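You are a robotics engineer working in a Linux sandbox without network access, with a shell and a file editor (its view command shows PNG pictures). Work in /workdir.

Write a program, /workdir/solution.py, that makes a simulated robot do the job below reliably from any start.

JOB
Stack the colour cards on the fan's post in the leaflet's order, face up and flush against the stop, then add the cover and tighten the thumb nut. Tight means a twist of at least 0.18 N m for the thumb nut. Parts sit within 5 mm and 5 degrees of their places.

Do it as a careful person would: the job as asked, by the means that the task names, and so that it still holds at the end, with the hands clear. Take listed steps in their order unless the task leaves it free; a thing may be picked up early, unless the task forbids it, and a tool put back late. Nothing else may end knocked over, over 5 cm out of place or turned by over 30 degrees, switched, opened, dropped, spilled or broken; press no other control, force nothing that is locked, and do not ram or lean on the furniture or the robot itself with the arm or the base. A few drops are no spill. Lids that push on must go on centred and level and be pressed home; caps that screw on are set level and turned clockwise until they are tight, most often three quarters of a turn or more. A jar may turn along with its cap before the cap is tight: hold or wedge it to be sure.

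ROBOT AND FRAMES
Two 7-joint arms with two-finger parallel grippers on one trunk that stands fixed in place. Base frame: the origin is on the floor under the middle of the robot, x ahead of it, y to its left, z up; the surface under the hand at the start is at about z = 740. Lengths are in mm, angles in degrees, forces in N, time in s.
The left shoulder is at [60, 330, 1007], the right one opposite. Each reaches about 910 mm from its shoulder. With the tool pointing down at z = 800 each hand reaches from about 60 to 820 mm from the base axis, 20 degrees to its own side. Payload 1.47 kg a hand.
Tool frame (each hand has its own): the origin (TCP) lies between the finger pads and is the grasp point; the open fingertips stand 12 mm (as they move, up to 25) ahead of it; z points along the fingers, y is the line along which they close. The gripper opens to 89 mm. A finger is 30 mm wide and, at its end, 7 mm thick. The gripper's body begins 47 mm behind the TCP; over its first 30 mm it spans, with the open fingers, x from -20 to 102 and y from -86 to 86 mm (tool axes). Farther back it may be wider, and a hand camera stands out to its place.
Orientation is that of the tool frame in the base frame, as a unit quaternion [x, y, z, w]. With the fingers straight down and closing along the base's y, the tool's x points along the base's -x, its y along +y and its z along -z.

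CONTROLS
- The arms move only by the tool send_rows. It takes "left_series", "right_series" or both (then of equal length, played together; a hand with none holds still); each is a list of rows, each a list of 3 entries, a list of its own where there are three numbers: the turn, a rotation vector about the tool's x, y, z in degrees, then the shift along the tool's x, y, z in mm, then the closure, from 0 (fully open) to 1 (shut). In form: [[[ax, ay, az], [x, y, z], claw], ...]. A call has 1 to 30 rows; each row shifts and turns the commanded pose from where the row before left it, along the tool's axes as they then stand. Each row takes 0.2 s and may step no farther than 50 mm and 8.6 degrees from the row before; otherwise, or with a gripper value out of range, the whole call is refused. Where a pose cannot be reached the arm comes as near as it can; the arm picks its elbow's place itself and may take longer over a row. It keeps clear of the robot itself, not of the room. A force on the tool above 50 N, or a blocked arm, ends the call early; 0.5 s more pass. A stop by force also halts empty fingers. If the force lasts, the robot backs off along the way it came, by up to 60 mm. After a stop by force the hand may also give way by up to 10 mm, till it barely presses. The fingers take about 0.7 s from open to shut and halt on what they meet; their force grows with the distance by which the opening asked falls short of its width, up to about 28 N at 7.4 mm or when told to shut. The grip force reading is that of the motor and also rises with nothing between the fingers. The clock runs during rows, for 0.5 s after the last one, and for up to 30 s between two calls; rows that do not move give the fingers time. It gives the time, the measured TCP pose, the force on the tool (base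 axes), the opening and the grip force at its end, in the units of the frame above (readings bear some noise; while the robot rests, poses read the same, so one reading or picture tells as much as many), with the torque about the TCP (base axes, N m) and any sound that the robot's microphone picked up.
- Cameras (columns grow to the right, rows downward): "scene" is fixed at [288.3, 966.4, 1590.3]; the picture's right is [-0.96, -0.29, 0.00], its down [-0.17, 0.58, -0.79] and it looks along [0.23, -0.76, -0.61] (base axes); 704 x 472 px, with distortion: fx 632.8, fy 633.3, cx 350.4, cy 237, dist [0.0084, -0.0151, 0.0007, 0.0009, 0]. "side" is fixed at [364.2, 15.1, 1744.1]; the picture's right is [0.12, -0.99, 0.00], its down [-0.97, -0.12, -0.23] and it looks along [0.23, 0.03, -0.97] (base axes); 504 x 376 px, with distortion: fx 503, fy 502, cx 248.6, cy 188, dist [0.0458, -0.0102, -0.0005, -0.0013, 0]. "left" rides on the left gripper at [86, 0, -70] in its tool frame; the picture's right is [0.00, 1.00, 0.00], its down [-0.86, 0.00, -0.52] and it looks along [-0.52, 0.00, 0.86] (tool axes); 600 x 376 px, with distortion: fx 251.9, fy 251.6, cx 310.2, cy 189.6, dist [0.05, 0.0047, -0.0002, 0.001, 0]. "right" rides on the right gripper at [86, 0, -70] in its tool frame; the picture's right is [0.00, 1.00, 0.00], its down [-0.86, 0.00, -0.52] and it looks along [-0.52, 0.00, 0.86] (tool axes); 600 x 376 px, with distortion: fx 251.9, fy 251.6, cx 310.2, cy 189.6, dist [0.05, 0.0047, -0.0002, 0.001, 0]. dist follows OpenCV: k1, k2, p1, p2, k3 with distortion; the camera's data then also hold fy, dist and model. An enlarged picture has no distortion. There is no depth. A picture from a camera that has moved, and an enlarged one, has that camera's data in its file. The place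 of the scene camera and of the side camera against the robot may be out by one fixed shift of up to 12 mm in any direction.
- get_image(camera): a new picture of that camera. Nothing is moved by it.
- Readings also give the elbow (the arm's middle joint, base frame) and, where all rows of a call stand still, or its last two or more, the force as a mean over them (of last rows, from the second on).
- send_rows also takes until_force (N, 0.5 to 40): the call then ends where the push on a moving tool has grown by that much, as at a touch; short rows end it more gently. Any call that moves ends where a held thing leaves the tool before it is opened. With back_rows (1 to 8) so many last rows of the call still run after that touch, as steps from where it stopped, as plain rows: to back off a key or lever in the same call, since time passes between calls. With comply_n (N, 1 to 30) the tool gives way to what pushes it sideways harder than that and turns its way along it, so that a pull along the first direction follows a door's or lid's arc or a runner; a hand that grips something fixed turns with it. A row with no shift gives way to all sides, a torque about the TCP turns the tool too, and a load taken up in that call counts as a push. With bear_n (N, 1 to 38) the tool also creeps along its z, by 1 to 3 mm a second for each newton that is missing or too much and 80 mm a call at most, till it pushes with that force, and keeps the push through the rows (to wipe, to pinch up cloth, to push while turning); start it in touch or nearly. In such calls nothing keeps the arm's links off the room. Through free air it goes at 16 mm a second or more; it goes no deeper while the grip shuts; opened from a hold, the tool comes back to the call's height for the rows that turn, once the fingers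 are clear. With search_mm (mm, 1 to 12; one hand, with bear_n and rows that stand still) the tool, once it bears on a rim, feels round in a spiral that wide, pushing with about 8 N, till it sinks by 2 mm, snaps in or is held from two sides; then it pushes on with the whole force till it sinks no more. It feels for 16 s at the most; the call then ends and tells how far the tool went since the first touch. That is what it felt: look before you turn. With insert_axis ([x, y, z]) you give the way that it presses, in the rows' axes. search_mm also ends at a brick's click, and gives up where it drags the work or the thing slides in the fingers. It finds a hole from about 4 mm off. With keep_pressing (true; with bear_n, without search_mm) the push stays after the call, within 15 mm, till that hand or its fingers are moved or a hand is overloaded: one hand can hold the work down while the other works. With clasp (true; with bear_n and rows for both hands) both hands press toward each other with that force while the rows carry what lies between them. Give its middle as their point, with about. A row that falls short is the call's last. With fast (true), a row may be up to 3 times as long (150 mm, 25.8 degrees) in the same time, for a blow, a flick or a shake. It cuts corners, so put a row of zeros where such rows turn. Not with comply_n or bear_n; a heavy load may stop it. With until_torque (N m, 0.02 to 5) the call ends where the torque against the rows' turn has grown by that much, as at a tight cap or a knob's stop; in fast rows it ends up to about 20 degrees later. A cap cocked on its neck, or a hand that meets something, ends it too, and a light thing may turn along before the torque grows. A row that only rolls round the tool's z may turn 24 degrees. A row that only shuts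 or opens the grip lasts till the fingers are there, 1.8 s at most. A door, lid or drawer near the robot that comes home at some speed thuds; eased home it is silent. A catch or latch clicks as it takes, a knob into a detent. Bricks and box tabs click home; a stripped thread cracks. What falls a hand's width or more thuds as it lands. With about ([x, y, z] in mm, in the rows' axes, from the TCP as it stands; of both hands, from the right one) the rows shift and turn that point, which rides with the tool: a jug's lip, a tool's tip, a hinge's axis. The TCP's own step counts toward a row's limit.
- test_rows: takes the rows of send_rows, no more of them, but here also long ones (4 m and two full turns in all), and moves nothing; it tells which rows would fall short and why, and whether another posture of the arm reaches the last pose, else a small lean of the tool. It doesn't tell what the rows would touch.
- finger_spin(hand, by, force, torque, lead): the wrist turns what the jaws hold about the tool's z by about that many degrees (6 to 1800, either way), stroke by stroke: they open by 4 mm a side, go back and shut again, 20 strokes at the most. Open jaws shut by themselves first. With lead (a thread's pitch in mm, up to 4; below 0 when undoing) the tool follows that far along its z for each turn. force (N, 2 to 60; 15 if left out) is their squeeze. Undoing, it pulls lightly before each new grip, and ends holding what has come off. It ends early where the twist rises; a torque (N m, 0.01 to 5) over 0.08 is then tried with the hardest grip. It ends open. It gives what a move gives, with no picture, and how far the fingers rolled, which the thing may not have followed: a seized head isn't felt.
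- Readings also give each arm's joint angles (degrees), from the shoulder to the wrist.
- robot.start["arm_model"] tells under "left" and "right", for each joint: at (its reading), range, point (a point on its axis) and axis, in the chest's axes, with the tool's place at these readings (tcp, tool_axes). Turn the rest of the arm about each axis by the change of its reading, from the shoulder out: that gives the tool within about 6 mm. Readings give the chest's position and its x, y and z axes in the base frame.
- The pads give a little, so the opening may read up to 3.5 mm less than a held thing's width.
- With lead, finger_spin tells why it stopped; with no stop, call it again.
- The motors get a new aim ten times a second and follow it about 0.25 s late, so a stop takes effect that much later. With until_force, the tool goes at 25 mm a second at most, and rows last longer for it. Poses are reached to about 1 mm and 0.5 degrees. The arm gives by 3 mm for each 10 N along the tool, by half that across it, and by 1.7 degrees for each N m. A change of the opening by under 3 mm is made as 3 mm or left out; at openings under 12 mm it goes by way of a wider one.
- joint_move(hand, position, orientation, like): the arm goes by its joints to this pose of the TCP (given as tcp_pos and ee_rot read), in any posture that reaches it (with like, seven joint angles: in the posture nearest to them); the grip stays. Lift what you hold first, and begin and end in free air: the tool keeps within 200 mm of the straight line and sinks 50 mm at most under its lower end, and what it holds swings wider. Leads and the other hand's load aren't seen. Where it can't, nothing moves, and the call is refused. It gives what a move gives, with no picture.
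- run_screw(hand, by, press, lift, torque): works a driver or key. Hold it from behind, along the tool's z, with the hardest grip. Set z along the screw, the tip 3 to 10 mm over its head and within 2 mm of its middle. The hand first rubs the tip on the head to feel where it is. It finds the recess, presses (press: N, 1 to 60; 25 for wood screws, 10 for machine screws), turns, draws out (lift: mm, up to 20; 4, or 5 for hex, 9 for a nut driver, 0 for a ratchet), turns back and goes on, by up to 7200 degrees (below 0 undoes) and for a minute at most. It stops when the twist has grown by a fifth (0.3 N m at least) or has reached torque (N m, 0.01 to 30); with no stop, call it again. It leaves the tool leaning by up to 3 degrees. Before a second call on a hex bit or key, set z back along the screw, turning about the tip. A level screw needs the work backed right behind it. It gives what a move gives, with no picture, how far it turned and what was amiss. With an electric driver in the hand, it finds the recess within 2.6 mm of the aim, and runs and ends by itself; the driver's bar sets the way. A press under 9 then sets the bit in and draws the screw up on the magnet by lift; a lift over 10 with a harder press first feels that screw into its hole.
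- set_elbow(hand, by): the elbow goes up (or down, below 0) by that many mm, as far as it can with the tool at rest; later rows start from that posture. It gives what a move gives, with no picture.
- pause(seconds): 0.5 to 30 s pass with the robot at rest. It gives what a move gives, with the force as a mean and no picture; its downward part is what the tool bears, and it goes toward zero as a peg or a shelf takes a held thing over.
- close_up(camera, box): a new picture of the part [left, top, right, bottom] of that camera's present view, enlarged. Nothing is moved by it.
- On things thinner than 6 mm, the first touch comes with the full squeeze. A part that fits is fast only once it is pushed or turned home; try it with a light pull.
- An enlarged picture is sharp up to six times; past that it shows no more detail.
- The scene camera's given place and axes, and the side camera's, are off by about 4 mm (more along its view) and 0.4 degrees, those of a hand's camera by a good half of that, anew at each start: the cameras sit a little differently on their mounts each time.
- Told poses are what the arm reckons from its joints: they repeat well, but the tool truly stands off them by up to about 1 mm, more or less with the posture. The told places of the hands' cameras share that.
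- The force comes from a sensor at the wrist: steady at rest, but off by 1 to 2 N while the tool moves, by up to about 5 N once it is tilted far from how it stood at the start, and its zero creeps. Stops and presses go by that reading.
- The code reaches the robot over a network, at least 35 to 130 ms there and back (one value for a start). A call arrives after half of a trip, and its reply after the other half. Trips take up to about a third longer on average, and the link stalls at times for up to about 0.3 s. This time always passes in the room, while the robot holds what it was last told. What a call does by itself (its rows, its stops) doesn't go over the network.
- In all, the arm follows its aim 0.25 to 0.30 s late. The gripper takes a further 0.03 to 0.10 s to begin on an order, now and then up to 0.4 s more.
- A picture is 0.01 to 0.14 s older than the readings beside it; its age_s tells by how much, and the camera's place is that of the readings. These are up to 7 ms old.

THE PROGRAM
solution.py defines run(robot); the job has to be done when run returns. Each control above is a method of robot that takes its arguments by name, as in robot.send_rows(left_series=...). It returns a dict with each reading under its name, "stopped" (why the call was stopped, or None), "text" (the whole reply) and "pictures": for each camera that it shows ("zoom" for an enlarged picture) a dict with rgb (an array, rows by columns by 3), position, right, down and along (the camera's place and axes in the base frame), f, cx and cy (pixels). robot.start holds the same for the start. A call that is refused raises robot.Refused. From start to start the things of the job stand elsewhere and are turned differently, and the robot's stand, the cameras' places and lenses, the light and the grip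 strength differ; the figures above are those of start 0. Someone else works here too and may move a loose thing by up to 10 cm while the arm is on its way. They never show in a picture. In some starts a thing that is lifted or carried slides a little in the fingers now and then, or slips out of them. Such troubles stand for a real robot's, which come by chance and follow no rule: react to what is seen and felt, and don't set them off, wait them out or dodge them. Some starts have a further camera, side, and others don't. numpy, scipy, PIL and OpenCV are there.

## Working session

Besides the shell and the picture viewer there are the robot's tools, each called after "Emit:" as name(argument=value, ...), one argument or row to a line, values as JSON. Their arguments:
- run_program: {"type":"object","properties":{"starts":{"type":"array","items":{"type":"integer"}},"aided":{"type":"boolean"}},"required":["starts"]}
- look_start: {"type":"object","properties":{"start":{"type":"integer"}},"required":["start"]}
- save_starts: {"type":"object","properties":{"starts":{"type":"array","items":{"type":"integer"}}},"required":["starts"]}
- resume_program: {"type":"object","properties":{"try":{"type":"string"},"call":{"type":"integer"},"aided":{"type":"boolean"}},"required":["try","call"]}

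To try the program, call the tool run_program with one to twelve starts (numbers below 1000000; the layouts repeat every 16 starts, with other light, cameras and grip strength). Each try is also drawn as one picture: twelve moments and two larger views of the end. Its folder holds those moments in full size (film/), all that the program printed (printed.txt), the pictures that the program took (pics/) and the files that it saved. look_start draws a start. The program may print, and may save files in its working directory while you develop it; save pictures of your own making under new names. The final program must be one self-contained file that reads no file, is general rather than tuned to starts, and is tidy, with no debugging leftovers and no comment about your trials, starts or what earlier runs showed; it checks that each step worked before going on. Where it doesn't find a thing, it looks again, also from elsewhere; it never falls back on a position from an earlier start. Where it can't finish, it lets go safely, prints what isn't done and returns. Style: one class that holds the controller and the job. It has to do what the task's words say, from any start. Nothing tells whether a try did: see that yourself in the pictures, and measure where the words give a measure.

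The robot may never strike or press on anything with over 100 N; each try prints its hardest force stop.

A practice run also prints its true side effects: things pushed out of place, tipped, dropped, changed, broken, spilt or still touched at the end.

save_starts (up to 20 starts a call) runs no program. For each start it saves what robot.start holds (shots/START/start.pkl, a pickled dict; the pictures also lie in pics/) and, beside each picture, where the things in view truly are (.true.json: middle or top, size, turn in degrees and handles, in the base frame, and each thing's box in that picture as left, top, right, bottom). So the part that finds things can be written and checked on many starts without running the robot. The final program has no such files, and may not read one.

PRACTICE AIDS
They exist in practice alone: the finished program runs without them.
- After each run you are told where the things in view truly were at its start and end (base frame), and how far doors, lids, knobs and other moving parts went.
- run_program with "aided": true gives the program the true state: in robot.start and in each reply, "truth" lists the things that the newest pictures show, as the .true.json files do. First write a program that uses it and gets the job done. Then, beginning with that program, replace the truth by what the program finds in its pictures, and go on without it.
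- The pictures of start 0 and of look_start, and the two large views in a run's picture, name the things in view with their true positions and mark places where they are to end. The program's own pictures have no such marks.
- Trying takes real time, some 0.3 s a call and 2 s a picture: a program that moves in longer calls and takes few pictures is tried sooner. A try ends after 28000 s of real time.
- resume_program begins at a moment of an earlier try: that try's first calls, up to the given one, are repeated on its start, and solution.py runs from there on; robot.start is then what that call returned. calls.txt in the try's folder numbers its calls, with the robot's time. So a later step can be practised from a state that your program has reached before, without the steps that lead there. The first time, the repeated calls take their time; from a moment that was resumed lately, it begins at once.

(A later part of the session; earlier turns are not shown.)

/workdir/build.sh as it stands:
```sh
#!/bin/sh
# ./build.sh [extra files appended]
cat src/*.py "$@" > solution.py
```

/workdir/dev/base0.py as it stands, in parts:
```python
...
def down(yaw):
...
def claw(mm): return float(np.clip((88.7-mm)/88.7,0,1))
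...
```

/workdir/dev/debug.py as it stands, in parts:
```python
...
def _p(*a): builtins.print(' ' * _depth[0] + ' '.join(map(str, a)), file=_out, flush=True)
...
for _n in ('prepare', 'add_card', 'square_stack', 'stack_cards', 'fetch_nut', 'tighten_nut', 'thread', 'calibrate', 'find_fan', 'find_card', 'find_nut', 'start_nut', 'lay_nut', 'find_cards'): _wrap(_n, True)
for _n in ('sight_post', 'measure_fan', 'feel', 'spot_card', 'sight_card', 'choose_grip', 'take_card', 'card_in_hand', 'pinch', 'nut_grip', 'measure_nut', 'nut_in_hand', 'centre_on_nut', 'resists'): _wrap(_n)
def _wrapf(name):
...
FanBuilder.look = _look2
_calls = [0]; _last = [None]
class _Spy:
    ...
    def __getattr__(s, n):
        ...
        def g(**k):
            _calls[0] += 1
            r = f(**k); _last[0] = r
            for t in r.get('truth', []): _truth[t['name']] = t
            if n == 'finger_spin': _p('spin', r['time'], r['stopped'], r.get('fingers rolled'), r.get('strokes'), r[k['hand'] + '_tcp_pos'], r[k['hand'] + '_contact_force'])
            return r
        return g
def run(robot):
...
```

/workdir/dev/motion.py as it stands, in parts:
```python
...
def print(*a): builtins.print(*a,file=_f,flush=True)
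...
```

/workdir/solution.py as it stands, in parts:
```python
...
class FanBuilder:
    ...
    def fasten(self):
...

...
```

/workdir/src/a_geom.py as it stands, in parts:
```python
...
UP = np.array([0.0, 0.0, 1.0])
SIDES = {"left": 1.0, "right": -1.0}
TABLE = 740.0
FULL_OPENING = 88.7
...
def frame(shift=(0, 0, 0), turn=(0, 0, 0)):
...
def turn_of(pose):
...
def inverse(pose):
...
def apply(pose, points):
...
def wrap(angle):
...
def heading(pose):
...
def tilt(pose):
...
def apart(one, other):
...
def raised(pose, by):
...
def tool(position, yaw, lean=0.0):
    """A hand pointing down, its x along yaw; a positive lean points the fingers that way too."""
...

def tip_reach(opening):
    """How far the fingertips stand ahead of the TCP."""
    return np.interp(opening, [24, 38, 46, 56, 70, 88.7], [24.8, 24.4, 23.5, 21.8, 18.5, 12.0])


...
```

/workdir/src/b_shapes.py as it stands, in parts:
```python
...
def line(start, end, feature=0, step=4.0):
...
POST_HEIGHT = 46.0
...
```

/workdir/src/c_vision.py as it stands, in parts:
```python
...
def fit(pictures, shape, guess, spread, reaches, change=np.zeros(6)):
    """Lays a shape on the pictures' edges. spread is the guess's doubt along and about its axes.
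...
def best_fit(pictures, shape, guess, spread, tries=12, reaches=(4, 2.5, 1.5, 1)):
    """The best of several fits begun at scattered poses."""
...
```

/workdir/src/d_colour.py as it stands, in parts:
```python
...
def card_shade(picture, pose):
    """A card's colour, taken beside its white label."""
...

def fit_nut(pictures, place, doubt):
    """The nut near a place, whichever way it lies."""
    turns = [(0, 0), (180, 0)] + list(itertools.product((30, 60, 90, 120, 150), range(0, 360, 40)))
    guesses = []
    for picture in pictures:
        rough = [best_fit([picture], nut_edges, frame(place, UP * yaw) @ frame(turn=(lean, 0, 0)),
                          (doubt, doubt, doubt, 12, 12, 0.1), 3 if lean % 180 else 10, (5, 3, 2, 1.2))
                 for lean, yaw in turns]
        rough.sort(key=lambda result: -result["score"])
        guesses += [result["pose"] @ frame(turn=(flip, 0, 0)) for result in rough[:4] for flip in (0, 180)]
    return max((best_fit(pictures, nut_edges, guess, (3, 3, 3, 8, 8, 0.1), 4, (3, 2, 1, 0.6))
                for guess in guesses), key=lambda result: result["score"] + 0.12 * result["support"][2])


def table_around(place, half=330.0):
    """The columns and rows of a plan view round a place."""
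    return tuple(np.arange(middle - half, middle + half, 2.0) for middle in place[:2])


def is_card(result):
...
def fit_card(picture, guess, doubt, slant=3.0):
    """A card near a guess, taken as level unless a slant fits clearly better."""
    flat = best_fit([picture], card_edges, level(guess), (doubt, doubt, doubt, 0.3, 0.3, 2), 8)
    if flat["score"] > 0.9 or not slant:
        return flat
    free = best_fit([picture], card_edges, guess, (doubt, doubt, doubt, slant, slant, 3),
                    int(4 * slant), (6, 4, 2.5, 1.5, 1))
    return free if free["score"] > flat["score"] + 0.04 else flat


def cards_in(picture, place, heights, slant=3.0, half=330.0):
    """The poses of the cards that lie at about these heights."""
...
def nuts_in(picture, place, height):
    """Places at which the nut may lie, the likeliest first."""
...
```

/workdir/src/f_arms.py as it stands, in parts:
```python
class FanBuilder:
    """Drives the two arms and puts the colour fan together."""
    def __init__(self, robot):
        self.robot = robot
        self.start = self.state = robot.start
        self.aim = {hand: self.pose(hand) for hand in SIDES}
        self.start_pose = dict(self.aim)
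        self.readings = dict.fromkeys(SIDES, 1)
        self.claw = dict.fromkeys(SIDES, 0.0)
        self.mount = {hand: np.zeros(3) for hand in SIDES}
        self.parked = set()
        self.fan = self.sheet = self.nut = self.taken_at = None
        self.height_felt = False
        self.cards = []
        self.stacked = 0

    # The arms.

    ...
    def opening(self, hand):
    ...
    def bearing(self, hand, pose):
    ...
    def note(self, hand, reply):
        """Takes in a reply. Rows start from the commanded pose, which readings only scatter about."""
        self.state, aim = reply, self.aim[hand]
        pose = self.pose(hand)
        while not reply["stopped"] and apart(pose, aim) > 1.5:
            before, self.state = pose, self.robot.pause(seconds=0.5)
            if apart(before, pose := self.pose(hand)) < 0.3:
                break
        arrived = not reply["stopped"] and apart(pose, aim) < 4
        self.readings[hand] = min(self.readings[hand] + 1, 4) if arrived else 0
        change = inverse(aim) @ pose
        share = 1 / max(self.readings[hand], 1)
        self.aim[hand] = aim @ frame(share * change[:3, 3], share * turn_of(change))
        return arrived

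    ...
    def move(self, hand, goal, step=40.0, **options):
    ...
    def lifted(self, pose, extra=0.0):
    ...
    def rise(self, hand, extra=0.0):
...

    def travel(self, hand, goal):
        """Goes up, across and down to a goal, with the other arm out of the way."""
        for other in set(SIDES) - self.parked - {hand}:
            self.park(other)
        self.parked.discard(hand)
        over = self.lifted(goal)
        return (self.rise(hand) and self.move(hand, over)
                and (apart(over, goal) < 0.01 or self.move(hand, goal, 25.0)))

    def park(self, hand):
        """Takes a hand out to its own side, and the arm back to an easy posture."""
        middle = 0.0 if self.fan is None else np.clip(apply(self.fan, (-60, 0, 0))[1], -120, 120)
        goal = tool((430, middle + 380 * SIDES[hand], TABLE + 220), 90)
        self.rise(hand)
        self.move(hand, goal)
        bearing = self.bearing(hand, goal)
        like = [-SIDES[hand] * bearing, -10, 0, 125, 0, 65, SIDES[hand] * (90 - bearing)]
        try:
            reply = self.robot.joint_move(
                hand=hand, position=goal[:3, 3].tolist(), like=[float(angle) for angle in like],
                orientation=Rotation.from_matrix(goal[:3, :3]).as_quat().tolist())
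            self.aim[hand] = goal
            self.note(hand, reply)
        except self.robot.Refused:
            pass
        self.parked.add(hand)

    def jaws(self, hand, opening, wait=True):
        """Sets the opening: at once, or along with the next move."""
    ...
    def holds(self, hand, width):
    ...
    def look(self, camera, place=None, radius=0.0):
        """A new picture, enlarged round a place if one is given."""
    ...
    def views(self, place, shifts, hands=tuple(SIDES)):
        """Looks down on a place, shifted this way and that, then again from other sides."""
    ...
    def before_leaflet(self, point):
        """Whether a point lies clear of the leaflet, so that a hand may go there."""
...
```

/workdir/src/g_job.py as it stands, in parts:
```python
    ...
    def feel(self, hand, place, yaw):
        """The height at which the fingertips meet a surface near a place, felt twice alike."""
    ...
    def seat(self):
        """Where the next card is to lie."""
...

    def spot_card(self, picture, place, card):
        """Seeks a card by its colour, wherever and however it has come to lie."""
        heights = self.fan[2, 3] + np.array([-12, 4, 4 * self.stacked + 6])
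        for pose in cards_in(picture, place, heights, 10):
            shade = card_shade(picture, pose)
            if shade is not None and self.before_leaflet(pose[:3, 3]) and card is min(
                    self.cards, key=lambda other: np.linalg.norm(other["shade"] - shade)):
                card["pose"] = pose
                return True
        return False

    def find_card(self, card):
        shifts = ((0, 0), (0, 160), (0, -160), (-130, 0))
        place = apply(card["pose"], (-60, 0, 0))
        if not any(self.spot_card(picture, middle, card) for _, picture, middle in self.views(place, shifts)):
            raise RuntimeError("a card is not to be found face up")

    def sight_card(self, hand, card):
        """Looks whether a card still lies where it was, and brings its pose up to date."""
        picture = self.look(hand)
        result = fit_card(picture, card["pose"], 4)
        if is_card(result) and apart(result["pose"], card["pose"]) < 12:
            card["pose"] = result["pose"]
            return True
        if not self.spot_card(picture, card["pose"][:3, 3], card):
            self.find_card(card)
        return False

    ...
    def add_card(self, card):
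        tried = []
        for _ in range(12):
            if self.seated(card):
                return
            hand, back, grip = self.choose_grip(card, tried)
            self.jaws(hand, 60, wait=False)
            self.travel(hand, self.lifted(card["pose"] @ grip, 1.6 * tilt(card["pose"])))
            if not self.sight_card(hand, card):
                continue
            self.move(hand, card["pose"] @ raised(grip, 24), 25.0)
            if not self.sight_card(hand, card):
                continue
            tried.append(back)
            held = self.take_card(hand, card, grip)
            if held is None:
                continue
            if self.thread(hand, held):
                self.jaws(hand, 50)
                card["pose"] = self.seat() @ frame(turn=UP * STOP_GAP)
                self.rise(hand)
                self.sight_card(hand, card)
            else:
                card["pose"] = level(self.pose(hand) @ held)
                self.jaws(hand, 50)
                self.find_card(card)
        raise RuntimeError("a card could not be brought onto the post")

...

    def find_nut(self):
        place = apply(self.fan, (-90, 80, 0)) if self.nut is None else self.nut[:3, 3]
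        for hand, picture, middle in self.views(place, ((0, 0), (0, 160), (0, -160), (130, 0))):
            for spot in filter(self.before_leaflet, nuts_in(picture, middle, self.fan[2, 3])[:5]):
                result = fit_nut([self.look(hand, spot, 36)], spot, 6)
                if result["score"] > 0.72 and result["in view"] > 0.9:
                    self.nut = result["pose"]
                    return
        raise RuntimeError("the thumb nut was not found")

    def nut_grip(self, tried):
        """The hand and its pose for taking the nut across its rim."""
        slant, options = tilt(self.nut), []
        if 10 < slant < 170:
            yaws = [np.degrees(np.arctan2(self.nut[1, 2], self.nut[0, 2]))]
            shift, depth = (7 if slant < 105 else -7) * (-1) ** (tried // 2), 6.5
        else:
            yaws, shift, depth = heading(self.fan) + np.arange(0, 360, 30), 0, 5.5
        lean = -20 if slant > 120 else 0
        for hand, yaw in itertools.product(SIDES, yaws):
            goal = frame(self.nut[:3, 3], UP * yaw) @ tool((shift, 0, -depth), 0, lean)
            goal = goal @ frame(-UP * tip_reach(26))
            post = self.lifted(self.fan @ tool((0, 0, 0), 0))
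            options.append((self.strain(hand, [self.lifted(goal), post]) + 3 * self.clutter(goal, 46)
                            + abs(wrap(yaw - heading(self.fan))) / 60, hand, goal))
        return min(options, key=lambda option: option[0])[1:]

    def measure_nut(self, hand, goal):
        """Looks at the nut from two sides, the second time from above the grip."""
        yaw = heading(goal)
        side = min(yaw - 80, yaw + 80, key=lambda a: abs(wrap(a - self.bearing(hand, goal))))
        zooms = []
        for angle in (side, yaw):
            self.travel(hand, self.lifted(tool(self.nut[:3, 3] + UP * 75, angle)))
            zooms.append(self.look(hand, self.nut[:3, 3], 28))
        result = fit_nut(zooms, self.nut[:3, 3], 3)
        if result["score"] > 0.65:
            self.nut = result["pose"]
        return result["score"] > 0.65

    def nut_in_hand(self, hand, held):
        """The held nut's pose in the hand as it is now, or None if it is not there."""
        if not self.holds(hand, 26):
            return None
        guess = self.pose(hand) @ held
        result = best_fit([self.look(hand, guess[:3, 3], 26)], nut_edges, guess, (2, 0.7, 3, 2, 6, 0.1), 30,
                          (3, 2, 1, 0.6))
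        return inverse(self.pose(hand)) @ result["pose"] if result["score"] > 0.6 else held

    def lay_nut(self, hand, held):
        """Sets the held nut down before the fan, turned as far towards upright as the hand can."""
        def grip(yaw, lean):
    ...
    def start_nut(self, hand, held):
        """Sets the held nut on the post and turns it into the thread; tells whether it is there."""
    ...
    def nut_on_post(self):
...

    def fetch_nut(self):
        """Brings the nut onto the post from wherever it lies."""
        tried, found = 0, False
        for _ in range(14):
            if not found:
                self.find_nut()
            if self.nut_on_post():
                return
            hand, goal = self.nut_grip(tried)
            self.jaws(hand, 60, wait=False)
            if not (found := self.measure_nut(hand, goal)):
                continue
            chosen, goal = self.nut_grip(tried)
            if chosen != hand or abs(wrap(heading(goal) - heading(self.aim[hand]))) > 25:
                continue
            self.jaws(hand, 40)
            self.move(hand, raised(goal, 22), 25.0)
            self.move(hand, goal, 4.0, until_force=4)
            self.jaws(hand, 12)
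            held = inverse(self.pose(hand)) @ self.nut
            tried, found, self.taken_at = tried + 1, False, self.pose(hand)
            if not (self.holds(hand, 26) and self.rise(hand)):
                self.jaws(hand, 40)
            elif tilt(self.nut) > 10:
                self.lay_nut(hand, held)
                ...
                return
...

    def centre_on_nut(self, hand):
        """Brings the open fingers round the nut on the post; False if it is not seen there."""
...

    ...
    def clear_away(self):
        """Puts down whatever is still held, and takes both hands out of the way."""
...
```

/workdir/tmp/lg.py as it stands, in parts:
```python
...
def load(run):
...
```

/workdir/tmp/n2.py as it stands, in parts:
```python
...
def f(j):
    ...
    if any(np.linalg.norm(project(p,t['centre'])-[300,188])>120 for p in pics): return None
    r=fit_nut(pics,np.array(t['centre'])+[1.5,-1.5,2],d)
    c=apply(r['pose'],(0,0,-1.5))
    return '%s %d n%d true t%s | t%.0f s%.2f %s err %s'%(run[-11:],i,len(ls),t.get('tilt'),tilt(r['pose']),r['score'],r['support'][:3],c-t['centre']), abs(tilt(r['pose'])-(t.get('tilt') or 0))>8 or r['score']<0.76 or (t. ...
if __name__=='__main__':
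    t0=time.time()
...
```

View /workdir/tmp/o.png

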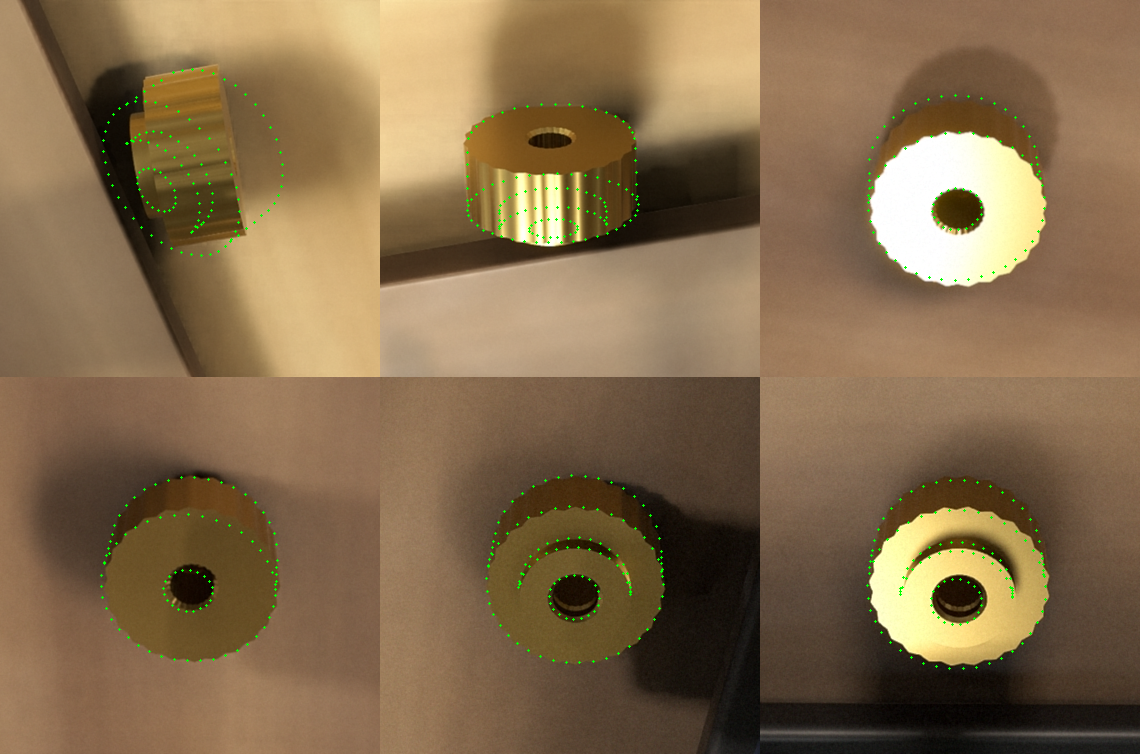

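```bash
cd /workdir && python3 - <<'E'
p='src/d_colour.py'; s=open(p).read()
a=s.index('def fit_nut'); b=s.index('def table_around')
s=s[:a]+'''def settle_nut(pictures, guess):
    """Fits the nut to all the pictures together, then scores it in each and gives the last."""
    pose = best_fit(pictures, nut_edges, guess, (3, 3, 3, 8, 8, 0.1), 4, (3, 2, 1))["pose"]
    results = [fit([picture], nut_edges, pose, (1, 1, 1, 4, 4, 0.1), (1.5, 1, 0.6))
               for picture in pictures]
    return {**results[-1], **{key: np.mean([result[key] for result in results], 0)
                              for key in ("score", "support", "in view")}}


def fit_nut(pictures, guess, doubt):
    """The nut near a guess, whichever way it lies. Only its collar tells that it is upside down."""
    turns = [(0, 0), (180, 0), *itertools.product((30, 60, 90, 120, 150), range(0, 360, 30))]
    starts = [frame(guess[:3, 3], UP * yaw) @ frame(turn=(lean, 0, 0)) for lean, yaw in turns]
    poses = [guess]
    for picture in pictures:
        rough = [best_fit([picture], nut_edges, start, (doubt, doubt, doubt, 12, 12, 0.1),
                          10 if abs(start[2, 2]) > 0.99 else 4, (5, 3, 2, 1.2)) for start in starts]
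        rough.sort(key=lambda result: -result["score"])
        poses += [result["pose"] for result in rough[:4]]
    results = [settle_nut(pictures, pose @ frame(turn=(flip, 0, 0)))
               for pose in poses for flip in (0, 180)]
    return max(results, key=lambda result: (
        result["score"] + 0.12 * result["support"][2] + 0.03 * result["pose"][2, 2]))


'''+s[b:]
open(p,'w').write(s)
p='tmp/n2.py'; s=open(p).read()
s=s.replace("r=fit_nut(pics,np.array(t['centre'])+[1.5,-1.5,2],d)","r=fit_nut(pics,frame(np.array(t['centre'])+np.random.default_rng(i).normal(size=3)*d*0.6),d)")
s=s.replace("r['score']<0.76 or (t.get('tilt') or 0)>10","r['score']<0.8 or 10<(t.get('tilt') or 0)<170 or (len(ls)>1 and np.abs(c-t['centre']).max()>1.6)")
s=s.replace("if __name__","jobs+=[(j[0],j[1]+1000*k)+j[2:] for j in jobs if 10<(j[3].get('tilt') or 0)<170 for k in (1,2,3)]\nif __name__")
open(p,'w').write(s)
E
cd tmp && OMP_NUM_THREADS=1 timeout 560 python3 n2.py
```

```text
119 193.41310167312622
012_start14 84 n1 true t90 | t90 s0.92 [0.93 0.   0.91] err [0.05 0.69 0.75]
012_start14 90 n1 true t90 | t79 s0.58 [0.67 0.   0.42] err [ 9.5   1.45 -3.13]
012_start14 91 n2 true t90 | t90 s0.92 [0.91 0.45 1.  ] err [0.2  0.17 0.99]
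013_start13 78 n2 true t0 | t0 s0.94 [0.98 0.8  0.  ] err [ 1.1   0.53 -2.08]
/013_start3 71 n1 true t33 | t33 s0.86 [0.97 0.5  0.  ] err [-0.16 -0.1   0.23]
/013_start3 72 n2 true t33 | t32 s0.85 [0.91 0.7  0.  ] err [-0.62  0.27 -0.52]
/013_start9 77 n1 true t0 | t11 s0.96 [0.94 1.   0.  ] err [-0.44  0.25 -0.15]
014_start11 116 n1 true t180 | t1 s0.97 [1.  0.9 0. ] err [ 0.13 -0.17 -3.73]
014_start11 164 n1 true t180 | t51 s0.57 [0.67 0.22 0.  ] err [-2.07 -2.93 -3.69]
014_start11 187 n1 true t180 | t172 s0.91 [0.92 0.85 0.95] err [ 0.25 -1.74 -3.67]
014_start13 93 n2 true t0 | t0 s0.94 [0.98 0.8  0.  ] err [ 1.54  0.44 -1.73]
014_start14 94 n1 true t90 | t69 s0.81 [0.76 0.   1.  ] err [0.24 1.37 2.08]
014_start14 100 n1 true t90 | t90 s0.82 [0.83 0.   0.79] err [0.93 0.71 2.92]
014_start14 101 n2 true t90 | t90 s0.93 [0.91 0.49 1.  ] err [0.35 0.14 0.35]
/014_start2 85 n1 true t0 | t12 s0.90 [0.9 0.9 0. ] err [-1.   -0.69 -3.81]
/014_start9 82 n1 true t0 | t10 s0.91 [0.92 0.9  0.  ] err [-0.72  0.49  0.04]
/014_start9 116 n1 true t180 | t1 s0.93 [1.   0.69 0.  ] err [-0.19 -0.82 -1.52]
/014_start9 140 n1 true t180 | t79 s0.63 [0.66 0.5  0.  ] err [-1.95 -1.38 -0.69]
/014_start9 158 n1 true t180 | t1 s0.94 [0.98 0.8  0.  ] err [ 0.25  2.05 -3.44]
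012_start14 1084 n1 true t90 | t90 s0.90 [0.91 0.   0.88] err [0.24 0.9  1.57]
012_start14 2084 n1 true t90 | t90 s0.90 [0.91 0.   0.88] err [0.24 0.91 1.63]
012_start14 3084 n1 true t90 | t90 s0.87 [0.91 0.   0.79] err [0.49 1.19 2.69]
012_start14 1090 n1 true t90 | t90 s0.85 [0.86 0.   0.83] err [ 0.88 -1.4   1.06]
012_start14 2090 n1 true t90 | t90 s0.85 [0.86 0.   0.83] err [ 1.06 -0.78  1.8 ]
012_start14 3090 n1 true t90 | t90 s0.83 [0.84 0.   0.8 ] err [1.47 0.66 3.6 ]
012_start14 1091 n2 true t90 | t90 s0.92 [0.91 0.45 1.  ] err [0.2  0.17 0.98]
012_start14 2091 n2 true t90 | t89 s0.68 [0.94 0.12 0.26] err [-2.68  0.62  0.77]
012_start14 3091 n2 true t90 | t90 s0.92 [0.91 0.45 1.  ] err [0.2  0.17 0.99]
/013_start3 1071 n1 true t33 | t33 s0.87 [0.96 0.55 0.  ] err [0.17 0.4  1.6 ]
/013_start3 2071 n1 true t33 | t33 s0.86 [0.97 0.5  0.  ] err [-0.1   0.    0.51]
/013_start3 3071 n1 true t33 | t33 s0.86 [0.97 0.5  0.  ] err [0.05 0.24 1.18]
/013_start3 1072 n2 true t33 | t33 s0.85 [0.89 0.72 0.  ] err [-0.64  0.34 -0.48]
/013_start3 2072 n2 true t33 | t33 s0.85 [0.89 0.72 0.  ] err [-0.65  0.34 -0.48]
/013_start3 3072 n2 true t33 | t33 s0.86 [0.9  0.73 0.  ] err [-0.67  0.37 -0.53]
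014_start14 1094 n1 true t90 | t90 s0.93 [0.99 0.   0.84] err [0.59 1.33 2.1 ]
014_start14 2094 n1 true t90 | t73 s0.42 [0.39 0.   0.48] err [ 1.62 -3.92 -3.98]
014_start14 3094 n1 true t90 | t90 s0.89 [0.93 0.   0.82] err [0.57 1.29 1.98]
014_start14 1100 n1 true t90 | t90 s0.82 [0.85 0.   0.76] err [0.91 0.65 2.85]
014_start14 2100 n1 true t90 | t79 s0.62 [0.73 0.   0.42] err [ 8.64  0.14 -5.15]
014_start14 3100 n1 true t90 | t79 s0.59 [0.68 0.   0.42] err [ 9.4  -4.41 -1.51]
014_start14 1101 n2 true t90 | t90 s0.93 [0.91 0.49 1.  ] err [0.36 0.14 0.32]
014_start14 2101 n2 true t90 | t90 s0.93 [0.91 0.49 1.  ] err [0.36 0.14 0.33]
014_start14 3101 n2 true t90 | t90 s0.92 [0.91 0.47 1.  ] err [0.35 0.13 0.35]
```

```bash
cd /workdir && python3 - <<'E'
p='src/d_colour.py'; s=open(p).read()
a=s.index('    results = [settle_nut(pictures, pose @'); b=s.index('def table_around')
s=s[:a]+'''    for shifts in ((0,), (-3, 0, 3)):
        results = [settle_nut(pictures, pose @ frame(UP * shift, (flip, 0, 0)))
                   for pose in poses for shift in shifts for flip in (0, 180)]
        results.sort(key=lambda result: -(
            result["score"] + 0.12 * result["support"][2] + 0.03 * result["pose"][2, 2]))
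        poses = [result["pose"] for result in results[:2]]
    return results[0]


'''+s[b:]
open(p,'w').write(s)
E
cd tmp && OMP_NUM_THREADS=1 timeout 560 python3 n2.py | awk '{print}' | cut -c1-110 | grep -v "t33 | t33 s0.8\|t90 | t90 s0.[89]"
```

```text
119 211.5046079158783
012_start14 90 n1 true t90 | t79 s0.60 [0.7  0.   0.42] err [ 9.67  0.67 -2.32]
013_start13 78 n2 true t0 | t1 s0.94 [0.98 0.82 0.  ] err [ 1.11  0.5  -2.14]
/013_start3 71 n1 true t33 | t32 s0.86 [0.95 0.55 0.  ] err [-0.44 -0.54 -0.99]
/013_start3 72 n2 true t33 | t32 s0.85 [0.91 0.7  0.  ] err [-0.64  0.27 -0.48]
/013_start9 77 n1 true t0 | t11 s0.92 [0.9  0.95 0.  ] err [-0.84  0.01 -2.46]
014_start11 164 n1 true t180 | t51 s0.57 [0.67 0.22 0.  ] err [-2.12 -2.96 -3.73]
014_start11 187 n1 true t180 | t172 s0.92 [0.94 0.85 0.95] err [ 0.42 -1.56 -2.25]
014_start13 93 n2 true t0 | t0 s0.94 [0.99 0.77 0.  ] err [ 1.54  0.45 -1.71]
014_start14 94 n1 true t90 | t69 s0.82 [0.77 0.   1.  ] err [0.31 1.45 2.39]
/014_start2 85 n1 true t0 | t13 s0.92 [0.9  0.95 0.  ] err [-1.08 -0.69 -3.85]
/014_start9 82 n1 true t0 | t12 s0.93 [0.92 0.95 0.  ] err [-1.12  0.21 -1.8 ]
/014_start9 140 n1 true t180 | t83 s0.65 [0.68 0.55 0.  ] err [-1.59 -0.78  0.15]
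/014_start9 158 n1 true t180 | t1 s0.94 [0.98 0.8  0.  ] err [ 0.21  2.07 -3.28]
/013_start3 1072 n2 true t33 | t32 s0.88 [0.92 0.75 0.  ] err [-0.73  0.25 -0.6 ]
014_start14 2094 n1 true t90 | t108 s0.62 [0.62 0.   0.63] err [ 1.58 -4.76 -3.28]
014_start14 3100 n1 true t90 | t79 s0.63 [0.75 0.   0.42] err [ 9.02  0.38 -3.26]
```

```bash
cd /workdir && python3 - <<'E'
def sub(p, old, new, cnt=1):
    s=open(p).read()
    assert s.count(old)>=1, (p, old[:60])
    open(p,'w').write(s.replace(old,new,cnt))
def between(p, start, end, new):
    s=open(p).read(); a=s.index(start); b=s.index(end,a)
    open(p,'w').write(s[:a]+new+s[b:])

A,D,F,G='src/a_geom.py','src/d_colour.py','src/f_arms.py','src/g_job.py'
sub(A,'''def tip_reach(opening):''','''def unrolled(pose):
    """A hand's pose, turned so that the fingers close along a level line."""
    return tool(pose[:3, 3], heading(pose), np.degrees(np.arcsin(pose[2, 0])))


def tip_reach(opening):''')
sub(D,'''    if flat["score"] > 0.9 or not slant:''','''    if not slant or flat["score"] > 0.9 and min(flat["support"]) > 0.5:''')
sub(F,'''        self.stacked = 0

''','''        self.stacked = self.blocks = 0

''')
sub(F,'''        self.state, aim = reply, self.aim[hand]
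        pose = self.pose(hand)
''','''        self.state, aim = reply, self.aim[hand]
        if "blocked" in (reply["stopped"] or ""):
            self.state = self.robot.set_elbow(hand=hand, by=200)
            self.blocks += 1
        pose = self.pose(hand)
''')
between(F,'    def travel(self, hand, goal):','    def park(','''    def glide(self, hand, goal):
        """Goes up, across and down to a goal; a roll on the way would swing the elbow out."""
        def turn_to(pose):
            change = turn_of(inverse(self.aim[hand]) @ pose)
            return np.linalg.norm(change) < 2 or self.move(hand, pose)

        over = self.lifted(goal)
        return (self.rise(hand) and turn_to(unrolled(self.aim[hand]))
                and self.move(hand, unrolled(over)) and turn_to(over)
                and (apart(over, goal) < 0.01 or self.move(hand, goal, 25.0)))

    def travel(self, hand, goal):
        """Goes to a goal with the other arm out of the way."""
        if self.blocks > 2:
            raise RuntimeError("an arm was blocked again and again")
        for other in set(SIDES) - self.parked - {hand}:
            self.park(other)
        self.parked.discard(hand)
        return self.glide(hand, goal)

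''')
sub(F,'''        goal = tool((430, middle + 380 * SIDES[hand], TABLE + 220), 90)
        self.rise(hand)
        self.move(hand, goal)
''','''        goal = tool((460, middle + 380 * SIDES[hand], TABLE + 220), 90)
        self.glide(hand, goal)
''')

between(G,'    def spot_card(','    def find_card(','''    def cards_felt(self):
        """How many cards the fingers feel on the post."""
        hand, = set(SIDES) - self.parked
        height = self.feel(hand, apply(self.seat(), (0, 0, 2)), heading(self.fan))
        return None if height is None else round((height - self.fan[2, 3]) / 4)

    def looks_like(self, card, picture, pose):
        """Whether what lies at a pose has a card's colour; None if the picture doesn't tell."""
        shade = card_shade(picture, pose)
        if shade is None:
            return None
        return card is min(self.cards, key=lambda other: np.linalg.norm(other["shade"] - shade))

    def spot_card(self, picture, place, card):
        """Seeks a card by its colour, wherever and however it has come to lie."""
        def on_post(pose):
            x, y, z = apply(inverse(self.seat()), pose[:3, 3])
            return np.hypot(x, y) < 12 and z < 9

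        heights = self.fan[2, 3] + np.array([-12, 4, 4 * self.stacked + 6])
        poses = [pose for pose in cards_in(picture, place, heights, 10)
                 if self.before_leaflet(pose[:3, 3]) and self.looks_like(card, picture, pose)]
        pose = min(poses, key=on_post, default=None)
        if pose is not None and on_post(pose):
            turn = UP * (heading(pose) - heading(self.fan))
            pose = self.seat() @ frame(turn=turn) if self.cards_felt() == self.stacked + 1 else None
        if pose is not None:
            card["pose"] = pose
        return pose is not None

''')
sub(G,'''        if is_card(result) and apart(result["pose"], card["pose"]) < 12:
''','''        if (is_card(result) and apart(result["pose"], card["pose"]) < 12
                and self.looks_like(card, picture, result["pose"]) is not False):
''')
sub(G,'''        tried = []
        for _ in range(12):''','''        tried = []
        for _ in range(16):''')

between(G,'    def find_nut(self):','    def nut_grip(','''    def spot_nut(self, hand, picture, place):
        """Takes an enlarged look at each likely place, on the stack and round it."""
        def over_stack(spot):
            x, y, _ = apply(inverse(self.fan), spot)
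            return -145 < x < 25 and abs(y) < 24

        high = nuts_in(picture, place, self.fan[2, 3] + POST_HEIGHT)
        low = nuts_in(picture, place, self.fan[2, 3] - 2)
        for spot in [*filter(over_stack, high[:3]), *filter(self.before_leaflet, low[:5])]:
            result = fit_nut([self.look(hand, spot, 36)], frame(spot), 6)
            if result["score"] > 0.76 and result["in view"] > 0.9:
                self.nut = result["pose"]
                return True
        return False

    def find_nut(self, tried):
        """Seeks the nut until a close look bears it out."""
        place = apply(self.fan, (-90, 80, 0)) if self.nut is None else self.nut[:3, 3]
        for view in self.views(place, ((0, 0), (0, 160), (0, -160), (130, 0))):
            if self.spot_nut(*view) and self.measure_nut(*self.nut_grip(tried)):
                return
        raise RuntimeError("the thumb nut was not found")

''')
sub(G,'''        lean = -20 if slant > 120 else 0
''','''        lean, depth = (-20, 0) if slant > 120 else (0, depth)
''')
between(G,'    def measure_nut(','    def nut_in_hand(','''    def measure_nut(self, hand, goal):
        """Looks at the nut from two sides, the second time from above the grip."""
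        yaw = heading(goal)
        side = min(yaw - 80, yaw + 80, key=lambda a: abs(wrap(a - self.bearing(hand, goal))))
        zooms = []
        self.jaws(hand, 60, wait=False)
        for angle in (side, yaw):
            self.travel(hand, self.lifted(tool(self.nut[:3, 3] + UP * 75, angle)))
            zooms.append(self.look(hand, self.nut[:3, 3], 28))
        result = fit_nut(zooms, self.nut, 3)
        if result["score"] > 0.75:
            self.nut = result["pose"]
        return result["score"] > 0.75

''')
between(G,'    def fetch_nut(','    def centre_on_nut(','''    def take_nut(self, hand, goal):
        """Grips the nut and lifts it; gives its pose in the hand, or None."""
        self.jaws(hand, 40)
        self.move(hand, raised(goal, 22), 25.0)
        self.move(hand, goal, 4.0, until_force=4)
        self.jaws(hand, 12)
        self.taken_at = self.pose(hand)
        if self.holds(hand, 26) and self.rise(hand):
            return inverse(self.taken_at) @ self.nut
        self.jaws(hand, 40)
        return None

    def fetch_nut(self):
        """Brings the nut onto the post from wherever and however it lies."""
        for tried in range(14):
            self.find_nut(tried)
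            if self.nut_on_post():
                return
            hand, goal = self.nut_grip(tried)
            if hand in self.parked or abs(wrap(heading(goal) - heading(self.aim[hand]))) > 25:
                if not self.measure_nut(hand, goal):
                    continue
                hand, goal = self.nut_grip(tried, [hand])
            held = self.take_nut(hand, goal)
            if held is not None and tilt(self.nut) > 10:
                self.lay_nut(hand, held)
            elif held is not None and self.start_nut(hand, held):
                return
        raise RuntimeError("the thumb nut could not be brought onto the post")

''')
sub(G,'def nut_grip(self, tried):','def nut_grip(self, tried, hands=tuple(SIDES)):')
sub(G,'for hand, yaw in itertools.product(SIDES, yaws):','for hand, yaw in itertools.product(hands, yaws):')
sub('dev/debug.py',"'pinch', 'nut_grip',","'pinch', 'cards_felt', 'spot_nut', 'take_nut', 'nut_grip',")
sub('dev/debug.py',"""            for t in r.get('truth', []): _truth[t['name']] = t
""","""            for t in r.get('truth', []): _truth[t['name']] = t
            if 'left_elbow' in r: _elb.write(json.dumps([_calls[0], n, r['time'], r['left_elbow'], r['right_elbow'], r['left_joint angles'], r['right_joint angles']], default=list) + '\\n'); _elb.flush()
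""")
sub('dev/debug.py',"_calls = [0];","_elb = open('elbows.txt', 'w'); _calls = [0];")
E
cat > dev/resume.py <<'E'


# ---- practice only: carries on from a saved state ----
def run(robot):
    spy = _Spy(robot); b = FanBuilder(spy)
    saved = pickle.load(open(STATE, 'rb'))
    for k, v in saved.items():
        if k not in ('aim', 'readings', 'claw', 'parked'): setattr(b, k, v)
    b.blocks = 0; b.parked = set()
    for h in SIDES: b.claw[h] = max(0.0, 1 - b.opening(h) / FULL_OPENING)
    try:
        GO(b); b.clear_away(); _p('END t=%.0f calls=%d cpu=%.0f' % (b.state['time'], _calls[0], _time.process_time()))
    except Exception:
        _p(traceback.format_exc()); print(traceback.format_exc()[-600:])
E
grep -n "DROP 9\|@@ " runs/014_start9/out.txt | tail -5 | cut -c1-200; grep -n "#9[3-9] " runs/014_start9/out.txt; python3 - <<'E'
import json
for r,i in (('014_start9',95),('014_start9',102),('014_start11',115)):
    L=json.load(open(f'/workdir/runs/{r}/log.json')); print(r,i,L[i]['tag'],L[i]['call'])
E
grep -n "DROP" runs/014_start14/out.txt | cut -c1-200; grep -n "@@" runs/014_start14/out.txt
```

```text
343: @@ add_card calls=348
345:@@ stack_cards calls=348
350:@@ square_stack calls=365
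393:  ** DROP 9 at 2/4 <534.7 -8.7 853.4 h89.4 t179.8> TRUE nut [457.0, -45.0, 759.0] y17.0 t180
417:@@ fetch_nut calls=444
387:  #93 left zoom
388:  #94 left zoom
397:  #95 right
398:  #96 right zoom
402:  #97 left zoom
403:  #98 left zoom
408:   #99 left zoom
014_start9 95 views 421
014_start9 102 views 452
014_start11 115 views 481
126:   ** DROP 2 at 1/6 <728.9 -162.8 853.3 h90.2 t179.7> TRUE green [747.0, -203.0, 763.0] y-91.0 t0
218:   ** DROP 5 at 4/6 <646.1 -64.3 853.8 h91.0 t179.7> TRUE red [660.0, -138.0, 764.0] y-90.0 t2
260:   ** DROP 6 at 4/7 <620.9 110.6 853.0 h90.6 t179.7> TRUE pink [614.0, 179.0, 764.0] y-90.0 t2
307:   ** DROP 7 at 6/6 <633.7 1.3 853.9 h91.1 t179.9> TRUE grey [607.0, -73.0, 793.0] y-98.0 t31
64:@@ prepare calls=70
90: @@ add_card calls=94
115: @@ add_card calls=118
157: @@ add_card calls=156
182: @@ add_card calls=178
207: @@ add_card calls=198
249: @@ add_card calls=236
296: @@ add_card calls=278
316: @@ add_card calls=297
399: @@ add_card calls=372
401:@@ stack_cards calls=372
406:@@ square_stack calls=392
454:@@ fetch_nut calls=445
```

```bash
cd /workdir && cat > tmp/go.py <<'E'
STATE = '/workdir/runs/014_start9/state_square_stack_9.pkl'
def GO(b): b.fasten()
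E
./build.sh dev/debug.py dev/resume.py tmp/go.py && python3 -c "import ast;ast.parse(open('solution.py').read())"
```

```text
(no output)
```

Emit:
resume_program(
  try="014_start9",
  call=420,
  aided=true,
)

```text
start 9: the program ran to its end; ended at 940 s after 108 calls; force stops 0; side effects: none; picture: runs/016_start9/film.png
truly, at the start (base frame, mm): blue colour card middle [554.0, -205.0, 763.0], turned -90.0 degrees; teal colour card middle [626.0, 245.0, 763.0], turned -90.0 degrees; green colour card middle [698.0, -205.0, 763.0], turned -90.0 degrees; yellow colour card middle [482.0, 245.0, 763.0], turned -90.0 degrees; orange colour card middle [698.0, 245.0, 763.0], turned -90.0 degrees; red colour card middle [626.0, -205.0, 763.0], turned -90.0 degrees; pink colour card middle [554.0, 245.0, 763.0], turned -90.0 degrees; grey colour card middle [482.0, -205.0, 763.0], turned -90.0 degrees; fan cover middle [685.0, 20.0, 763.0], turned -90.0 degrees; thumb nut middle [455.0, 39.0, 759.0], turned 159.0 degrees; fan back middle [580.0, 20.0, 779.0], turned -90.0 degrees; colour fan board middle [590.0, 20.0, 750.0], turned -90.0 degrees
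truly, at the end (base frame, mm): blue colour card middle [580.0, 19.0, 763.0], turned -90.0 degrees; teal colour card middle [580.0, 20.0, 767.0], turned -90.0 degrees; green colour card middle [580.0, 19.0, 771.0], turned -90.0 degrees; yellow colour card middle [580.0, 20.0, 775.0], turned -90.0 degrees; orange colour card middle [580.0, 20.0, 779.0], turned -90.0 degrees; red colour card middle [580.0, 19.0, 783.0], turned -90.0 degrees; pink colour card middle [580.0, 19.0, 787.0], turned -90.0 degrees; grey colour card middle [580.0, 19.0, 791.0], turned -90.0 degrees; fan cover middle [580.0, 19.0, 795.0], turned -90.0 degrees; thumb nut middle [580.0, 80.0, 804.0], turned 166.0 degrees; grey t-shirt middle [552.0, 548.0, 781.0], its own corners (two of the hem, then the upper outer ends) [[684.0, 547.0, 743.0], [537.0, 524.0, 742.0], [649.0, 653.0, 741.0], [637.0, 482.0, 741.0]], the middle of its top edge [423.0, 573.0, 747.0], 13% lying open; fan back middle [580.0, 20.0, 779.0], turned -90.0 degrees
```

```bash
cd /workdir && cat runs/016_start9/printed.txt; grep -v "^ *#\|best_fit" runs/016_start9/out.txt | cut -c1-210
```

```text
fetch_nut [] t=620
 find_nut [0] t=620
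   .fit_nut -> fit<564.7 -36.8 806.0 h88.9 t78.0> s0.50 [0.55 0.   0.41 0.  ] v1.00
   .fit_nut -> fit<458.2 -45.0 756.2 h120.1 t179.8> s0.93 [1.   0.7  0.94 0.  ] v1.00
  spot_nut[right pic [499.48 -11.4 ]] -> True
  nut_grip[0] -> [left <458.3 -36.5 779.5 h89.5 t160.0>]
   .fit_nut -> fit<456.3 -46.3 758.5 h-0.0 t179.9> s0.90 [0.97 0.65 0.91 0.  ] v1.00
  measure_nut[left <458.3 -36.5 779.5 h89.5 t160.0>] -> True nut<456.3 -46.3 758.5 h-0.0 t179.9> gap -47.7 TRUE nut [457.0, -45.0, 759.0] y17.0 t180
 find_nut -> None nut<456.3 -46.3 758.5 h-0.0 t179.9> gap -47.7 TRUE nut [457.0, -45.0, 759.0] y17.0 t180
 nut_grip[0] -> [left <456.4 -37.9 781.7 h89.5 t160.0>]
 take_nut[left <456.4 -37.9 781.7 h89.5 t160.0>] -> <-0.4 0.2 25.1 h89.5 t20.0>
 lay_nut [left <-0.4 0.2 25.1 h89.5 t20.0>] t=650
  ! 661.8 left at <479.4 34.5 776.5 h-44.9 t114.0> aim <478.8 34.9 766.2 h-45.0 t114.0> op 23.9 F [-0.2, 0.9, 0.6] stopped in row 8 (left hand): the force on the tool changed by as much as was asked; the comman
 lay_nut -> None nut<495.3 18.3 765.9 h-134.9 t0.0> gap -40.2 TRUE nut [495.0, 22.0, 764.0] y-135.0 t90
 find_nut [1] t=664
   .fit_nut -> fit<494.8 19.3 765.4 h44.5 t89.8> s0.95 [0.94 0.   0.95 0.  ] v1.00
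  spot_nut[left pic [495.33  18.26]] -> True
  nut_grip[1] -> [left <499.7 14.3 783.7 h-45.5 t180.0>]
   .fit_nut -> fit<494.8 18.9 765.6 h-135.6 t90.4> s0.93 [0.93 0.47 0.5  0.  ] v1.00
  measure_nut[left <499.7 14.3 783.7 h-45.5 t180.0>] -> True nut<494.8 18.9 765.6 h-135.6 t90.4> gap -40.6 TRUE nut [495.0, 22.0, 764.0] y-135.0 t90
 find_nut -> None nut<494.8 18.9 765.6 h-135.6 t90.4> gap -40.6 TRUE nut [495.0, 22.0, 764.0] y-135.0 t90
 nut_grip[1] -> [left <499.7 13.9 783.8 h-45.6 t180.0>]
 take_nut[left <499.7 13.9 783.8 h-45.6 t180.0>] -> <-6.6 -0.5 18.7 h90.0 t89.5>
 lay_nut [left <-6.6 -0.5 18.7 h90.0 t89.5>] t=690
  ! 695.6 left at <487.0 25.0 782.8 h-44.9 t130.2> aim <487.2 25.4 772.7 h-45.0 t130.0> op 23.9 F [-0.1, 0.6, 0.4] stopped in row 8 (left hand): the force on the tool changed by as much as was asked; the comman
 lay_nut -> None nut<494.5 18.2 765.7 h-135.1 t0.0> gap -40.4 TRUE nut [490.0, 25.0, 759.0] y-157.0 t0
 find_nut [2] t=698
   .fit_nut -> fit<488.5 23.5 760.5 h30.3 t1.3> s0.91 [0.96 0.75 0.   0.  ] v1.00
  spot_nut[left pic [494.45  18.25]] -> True
  nut_grip[2] -> [left <488.5 23.5 779.7 h89.5 t180.0>]
   .fit_nut -> fit<488.4 23.4 761.3 h-150.1 t0.5> s0.94 [0.99 0.77 0.   0.  ] v1.00
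  measure_nut[left <488.5 23.5 779.7 h89.5 t180.0>] -> True nut<488.4 23.4 761.3 h-150.1 t0.5> gap -44.9 TRUE nut [490.0, 25.0, 759.0] y-157.0 t0
 find_nut -> None nut<488.4 23.4 761.3 h-150.1 t0.5> gap -44.9 TRUE nut [490.0, 25.0, 759.0] y-157.0 t0
 nut_grip[2] -> [left <488.4 23.4 780.5 h89.5 t180.0>]
  ! 724.2 left at <488.6 24.1 853.8 h89.9 t179.7> aim <488.2 23.4 853.6 h89.7 t179.8> op 12.0 F [-0.2, 0.5, 0.3] stopped in row 3 (left hand): the held thing left the tool; the commanded pose is now the measure
 take_nut[left <488.4 23.4 780.5 h89.5 t180.0>] -> None
 find_nut [3] t=726
   .fit_nut -> fit<566.6 97.4 804.6 h0.5 t88.7> s0.68 [0.66 0.   0.72 0.  ] v1.00
   .fit_nut -> fit<488.9 24.1 761.0 h60.4 t1.6> s0.90 [0.96 0.7  0.   0.  ] v1.00
  spot_nut[left pic [488.41  23.43]] -> True
  nut_grip[3] -> [left <488.9 24.1 780.2 h89.5 t180.0>]
   .fit_nut -> fit<489.2 24.0 761.3 h30.1 t0.6> s0.94 [0.99 0.75 0.   0.  ] v1.00
  measure_nut[left <488.9 24.1 780.2 h89.5 t180.0>] -> True nut<489.2 24.0 761.3 h30.1 t0.6> gap -44.8 TRUE nut [490.0, 26.0, 759.0] y-157.0 t0
 find_nut -> None nut<489.2 24.0 761.3 h30.1 t0.6> gap -44.8 TRUE nut [490.0, 26.0, 759.0] y-157.0 t0
 nut_grip[3] -> [left <489.2 24.0 780.6 h89.5 t180.0>]
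 take_nut[left <489.2 24.0 780.6 h89.5 t180.0>] -> <0.3 -0.4 19.5 h59.4 t179.5>
 start_nut [left <0.3 -0.4 19.5 h59.4 t179.5>] t=750
  nut_in_hand[left <0.3 -0.4 19.5 h59.4 t179.5>] -> <0.4 0.0 19.2 h59.4 t179.5>
  sight_post[left] -> True fan<579.4 77.7 761.6 h89.5 t0.0> TRUE back [580.0, 20.0, 779.0] y-90.0 t0
  ! 759.8 left at <579.1 78.0 831.4 h17.8 t179.7> aim <579.4 77.4 837.2 h89.5 t179.9> op 23.9 F [-4.0, 2.3, 4.8]  [] J [76.4, 53.5, -67.3, 96.8, 52.9, 67.9, 12.6]
 start_nut -> True nut<579.4 78.2 812.2 h-41.5 t0.7> gap 6.1 TRUE nut [580.0, 80.0, 810.0] y131.0 t0
fetch_nut -> None
@@ fetch_nut calls=75
tighten_nut [] t=762
 centre_on_nut[left] -> True nut<579.3 77.4 811.9 h-41.5 t0.2> gap 5.8 TRUE nut [580.0, 80.0, 810.0] y131.0 t0
 spin 831.8 None 1090.0 7 [579.7, 78.9, 827.3] [-0.2, 0.4, 0.4]
 centre_on_nut[left] -> True nut<579.4 78.3 808.6 h-41.5 t0.3> gap 2.4 TRUE nut [580.0, 80.0, 806.0] y120.0 t0
 spin 898.1 None 940.0 6 [579.3, 79.4, 824.5] [-0.3, 0.8, 0.5]
 centre_on_nut[left] -> True nut<579.1 78.9 805.7 h-41.5 t0.3> gap -0.5 TRUE nut [580.0, 80.0, 804.0] y-100.0 t0
 spin 925.9 the twist at the wrist rose to the torque asked for 85.0 3 [580.7, 80.2, 824.5] [-0.4, 0.4, 0.3]
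 centre_on_nut[left] -> True nut<579.1 78.4 805.5 h-41.5 t0.1> gap -0.7 TRUE nut [580.0, 80.0, 804.0] y166.0 t0
  ! 930.8 left at <579.0 78.2 824.6 h-128.0 t180.0> aim <579.2 78.4 824.7 h-166.4 t179.9> op 23.9 F [-1.1, 1.1, 0.4] stopped in row 3 (left hand): the torque grew by the amount asked; the commanded pose is now 
 resists[left] -> True
tighten_nut -> True
END t=940 calls=108 cpu=38
```

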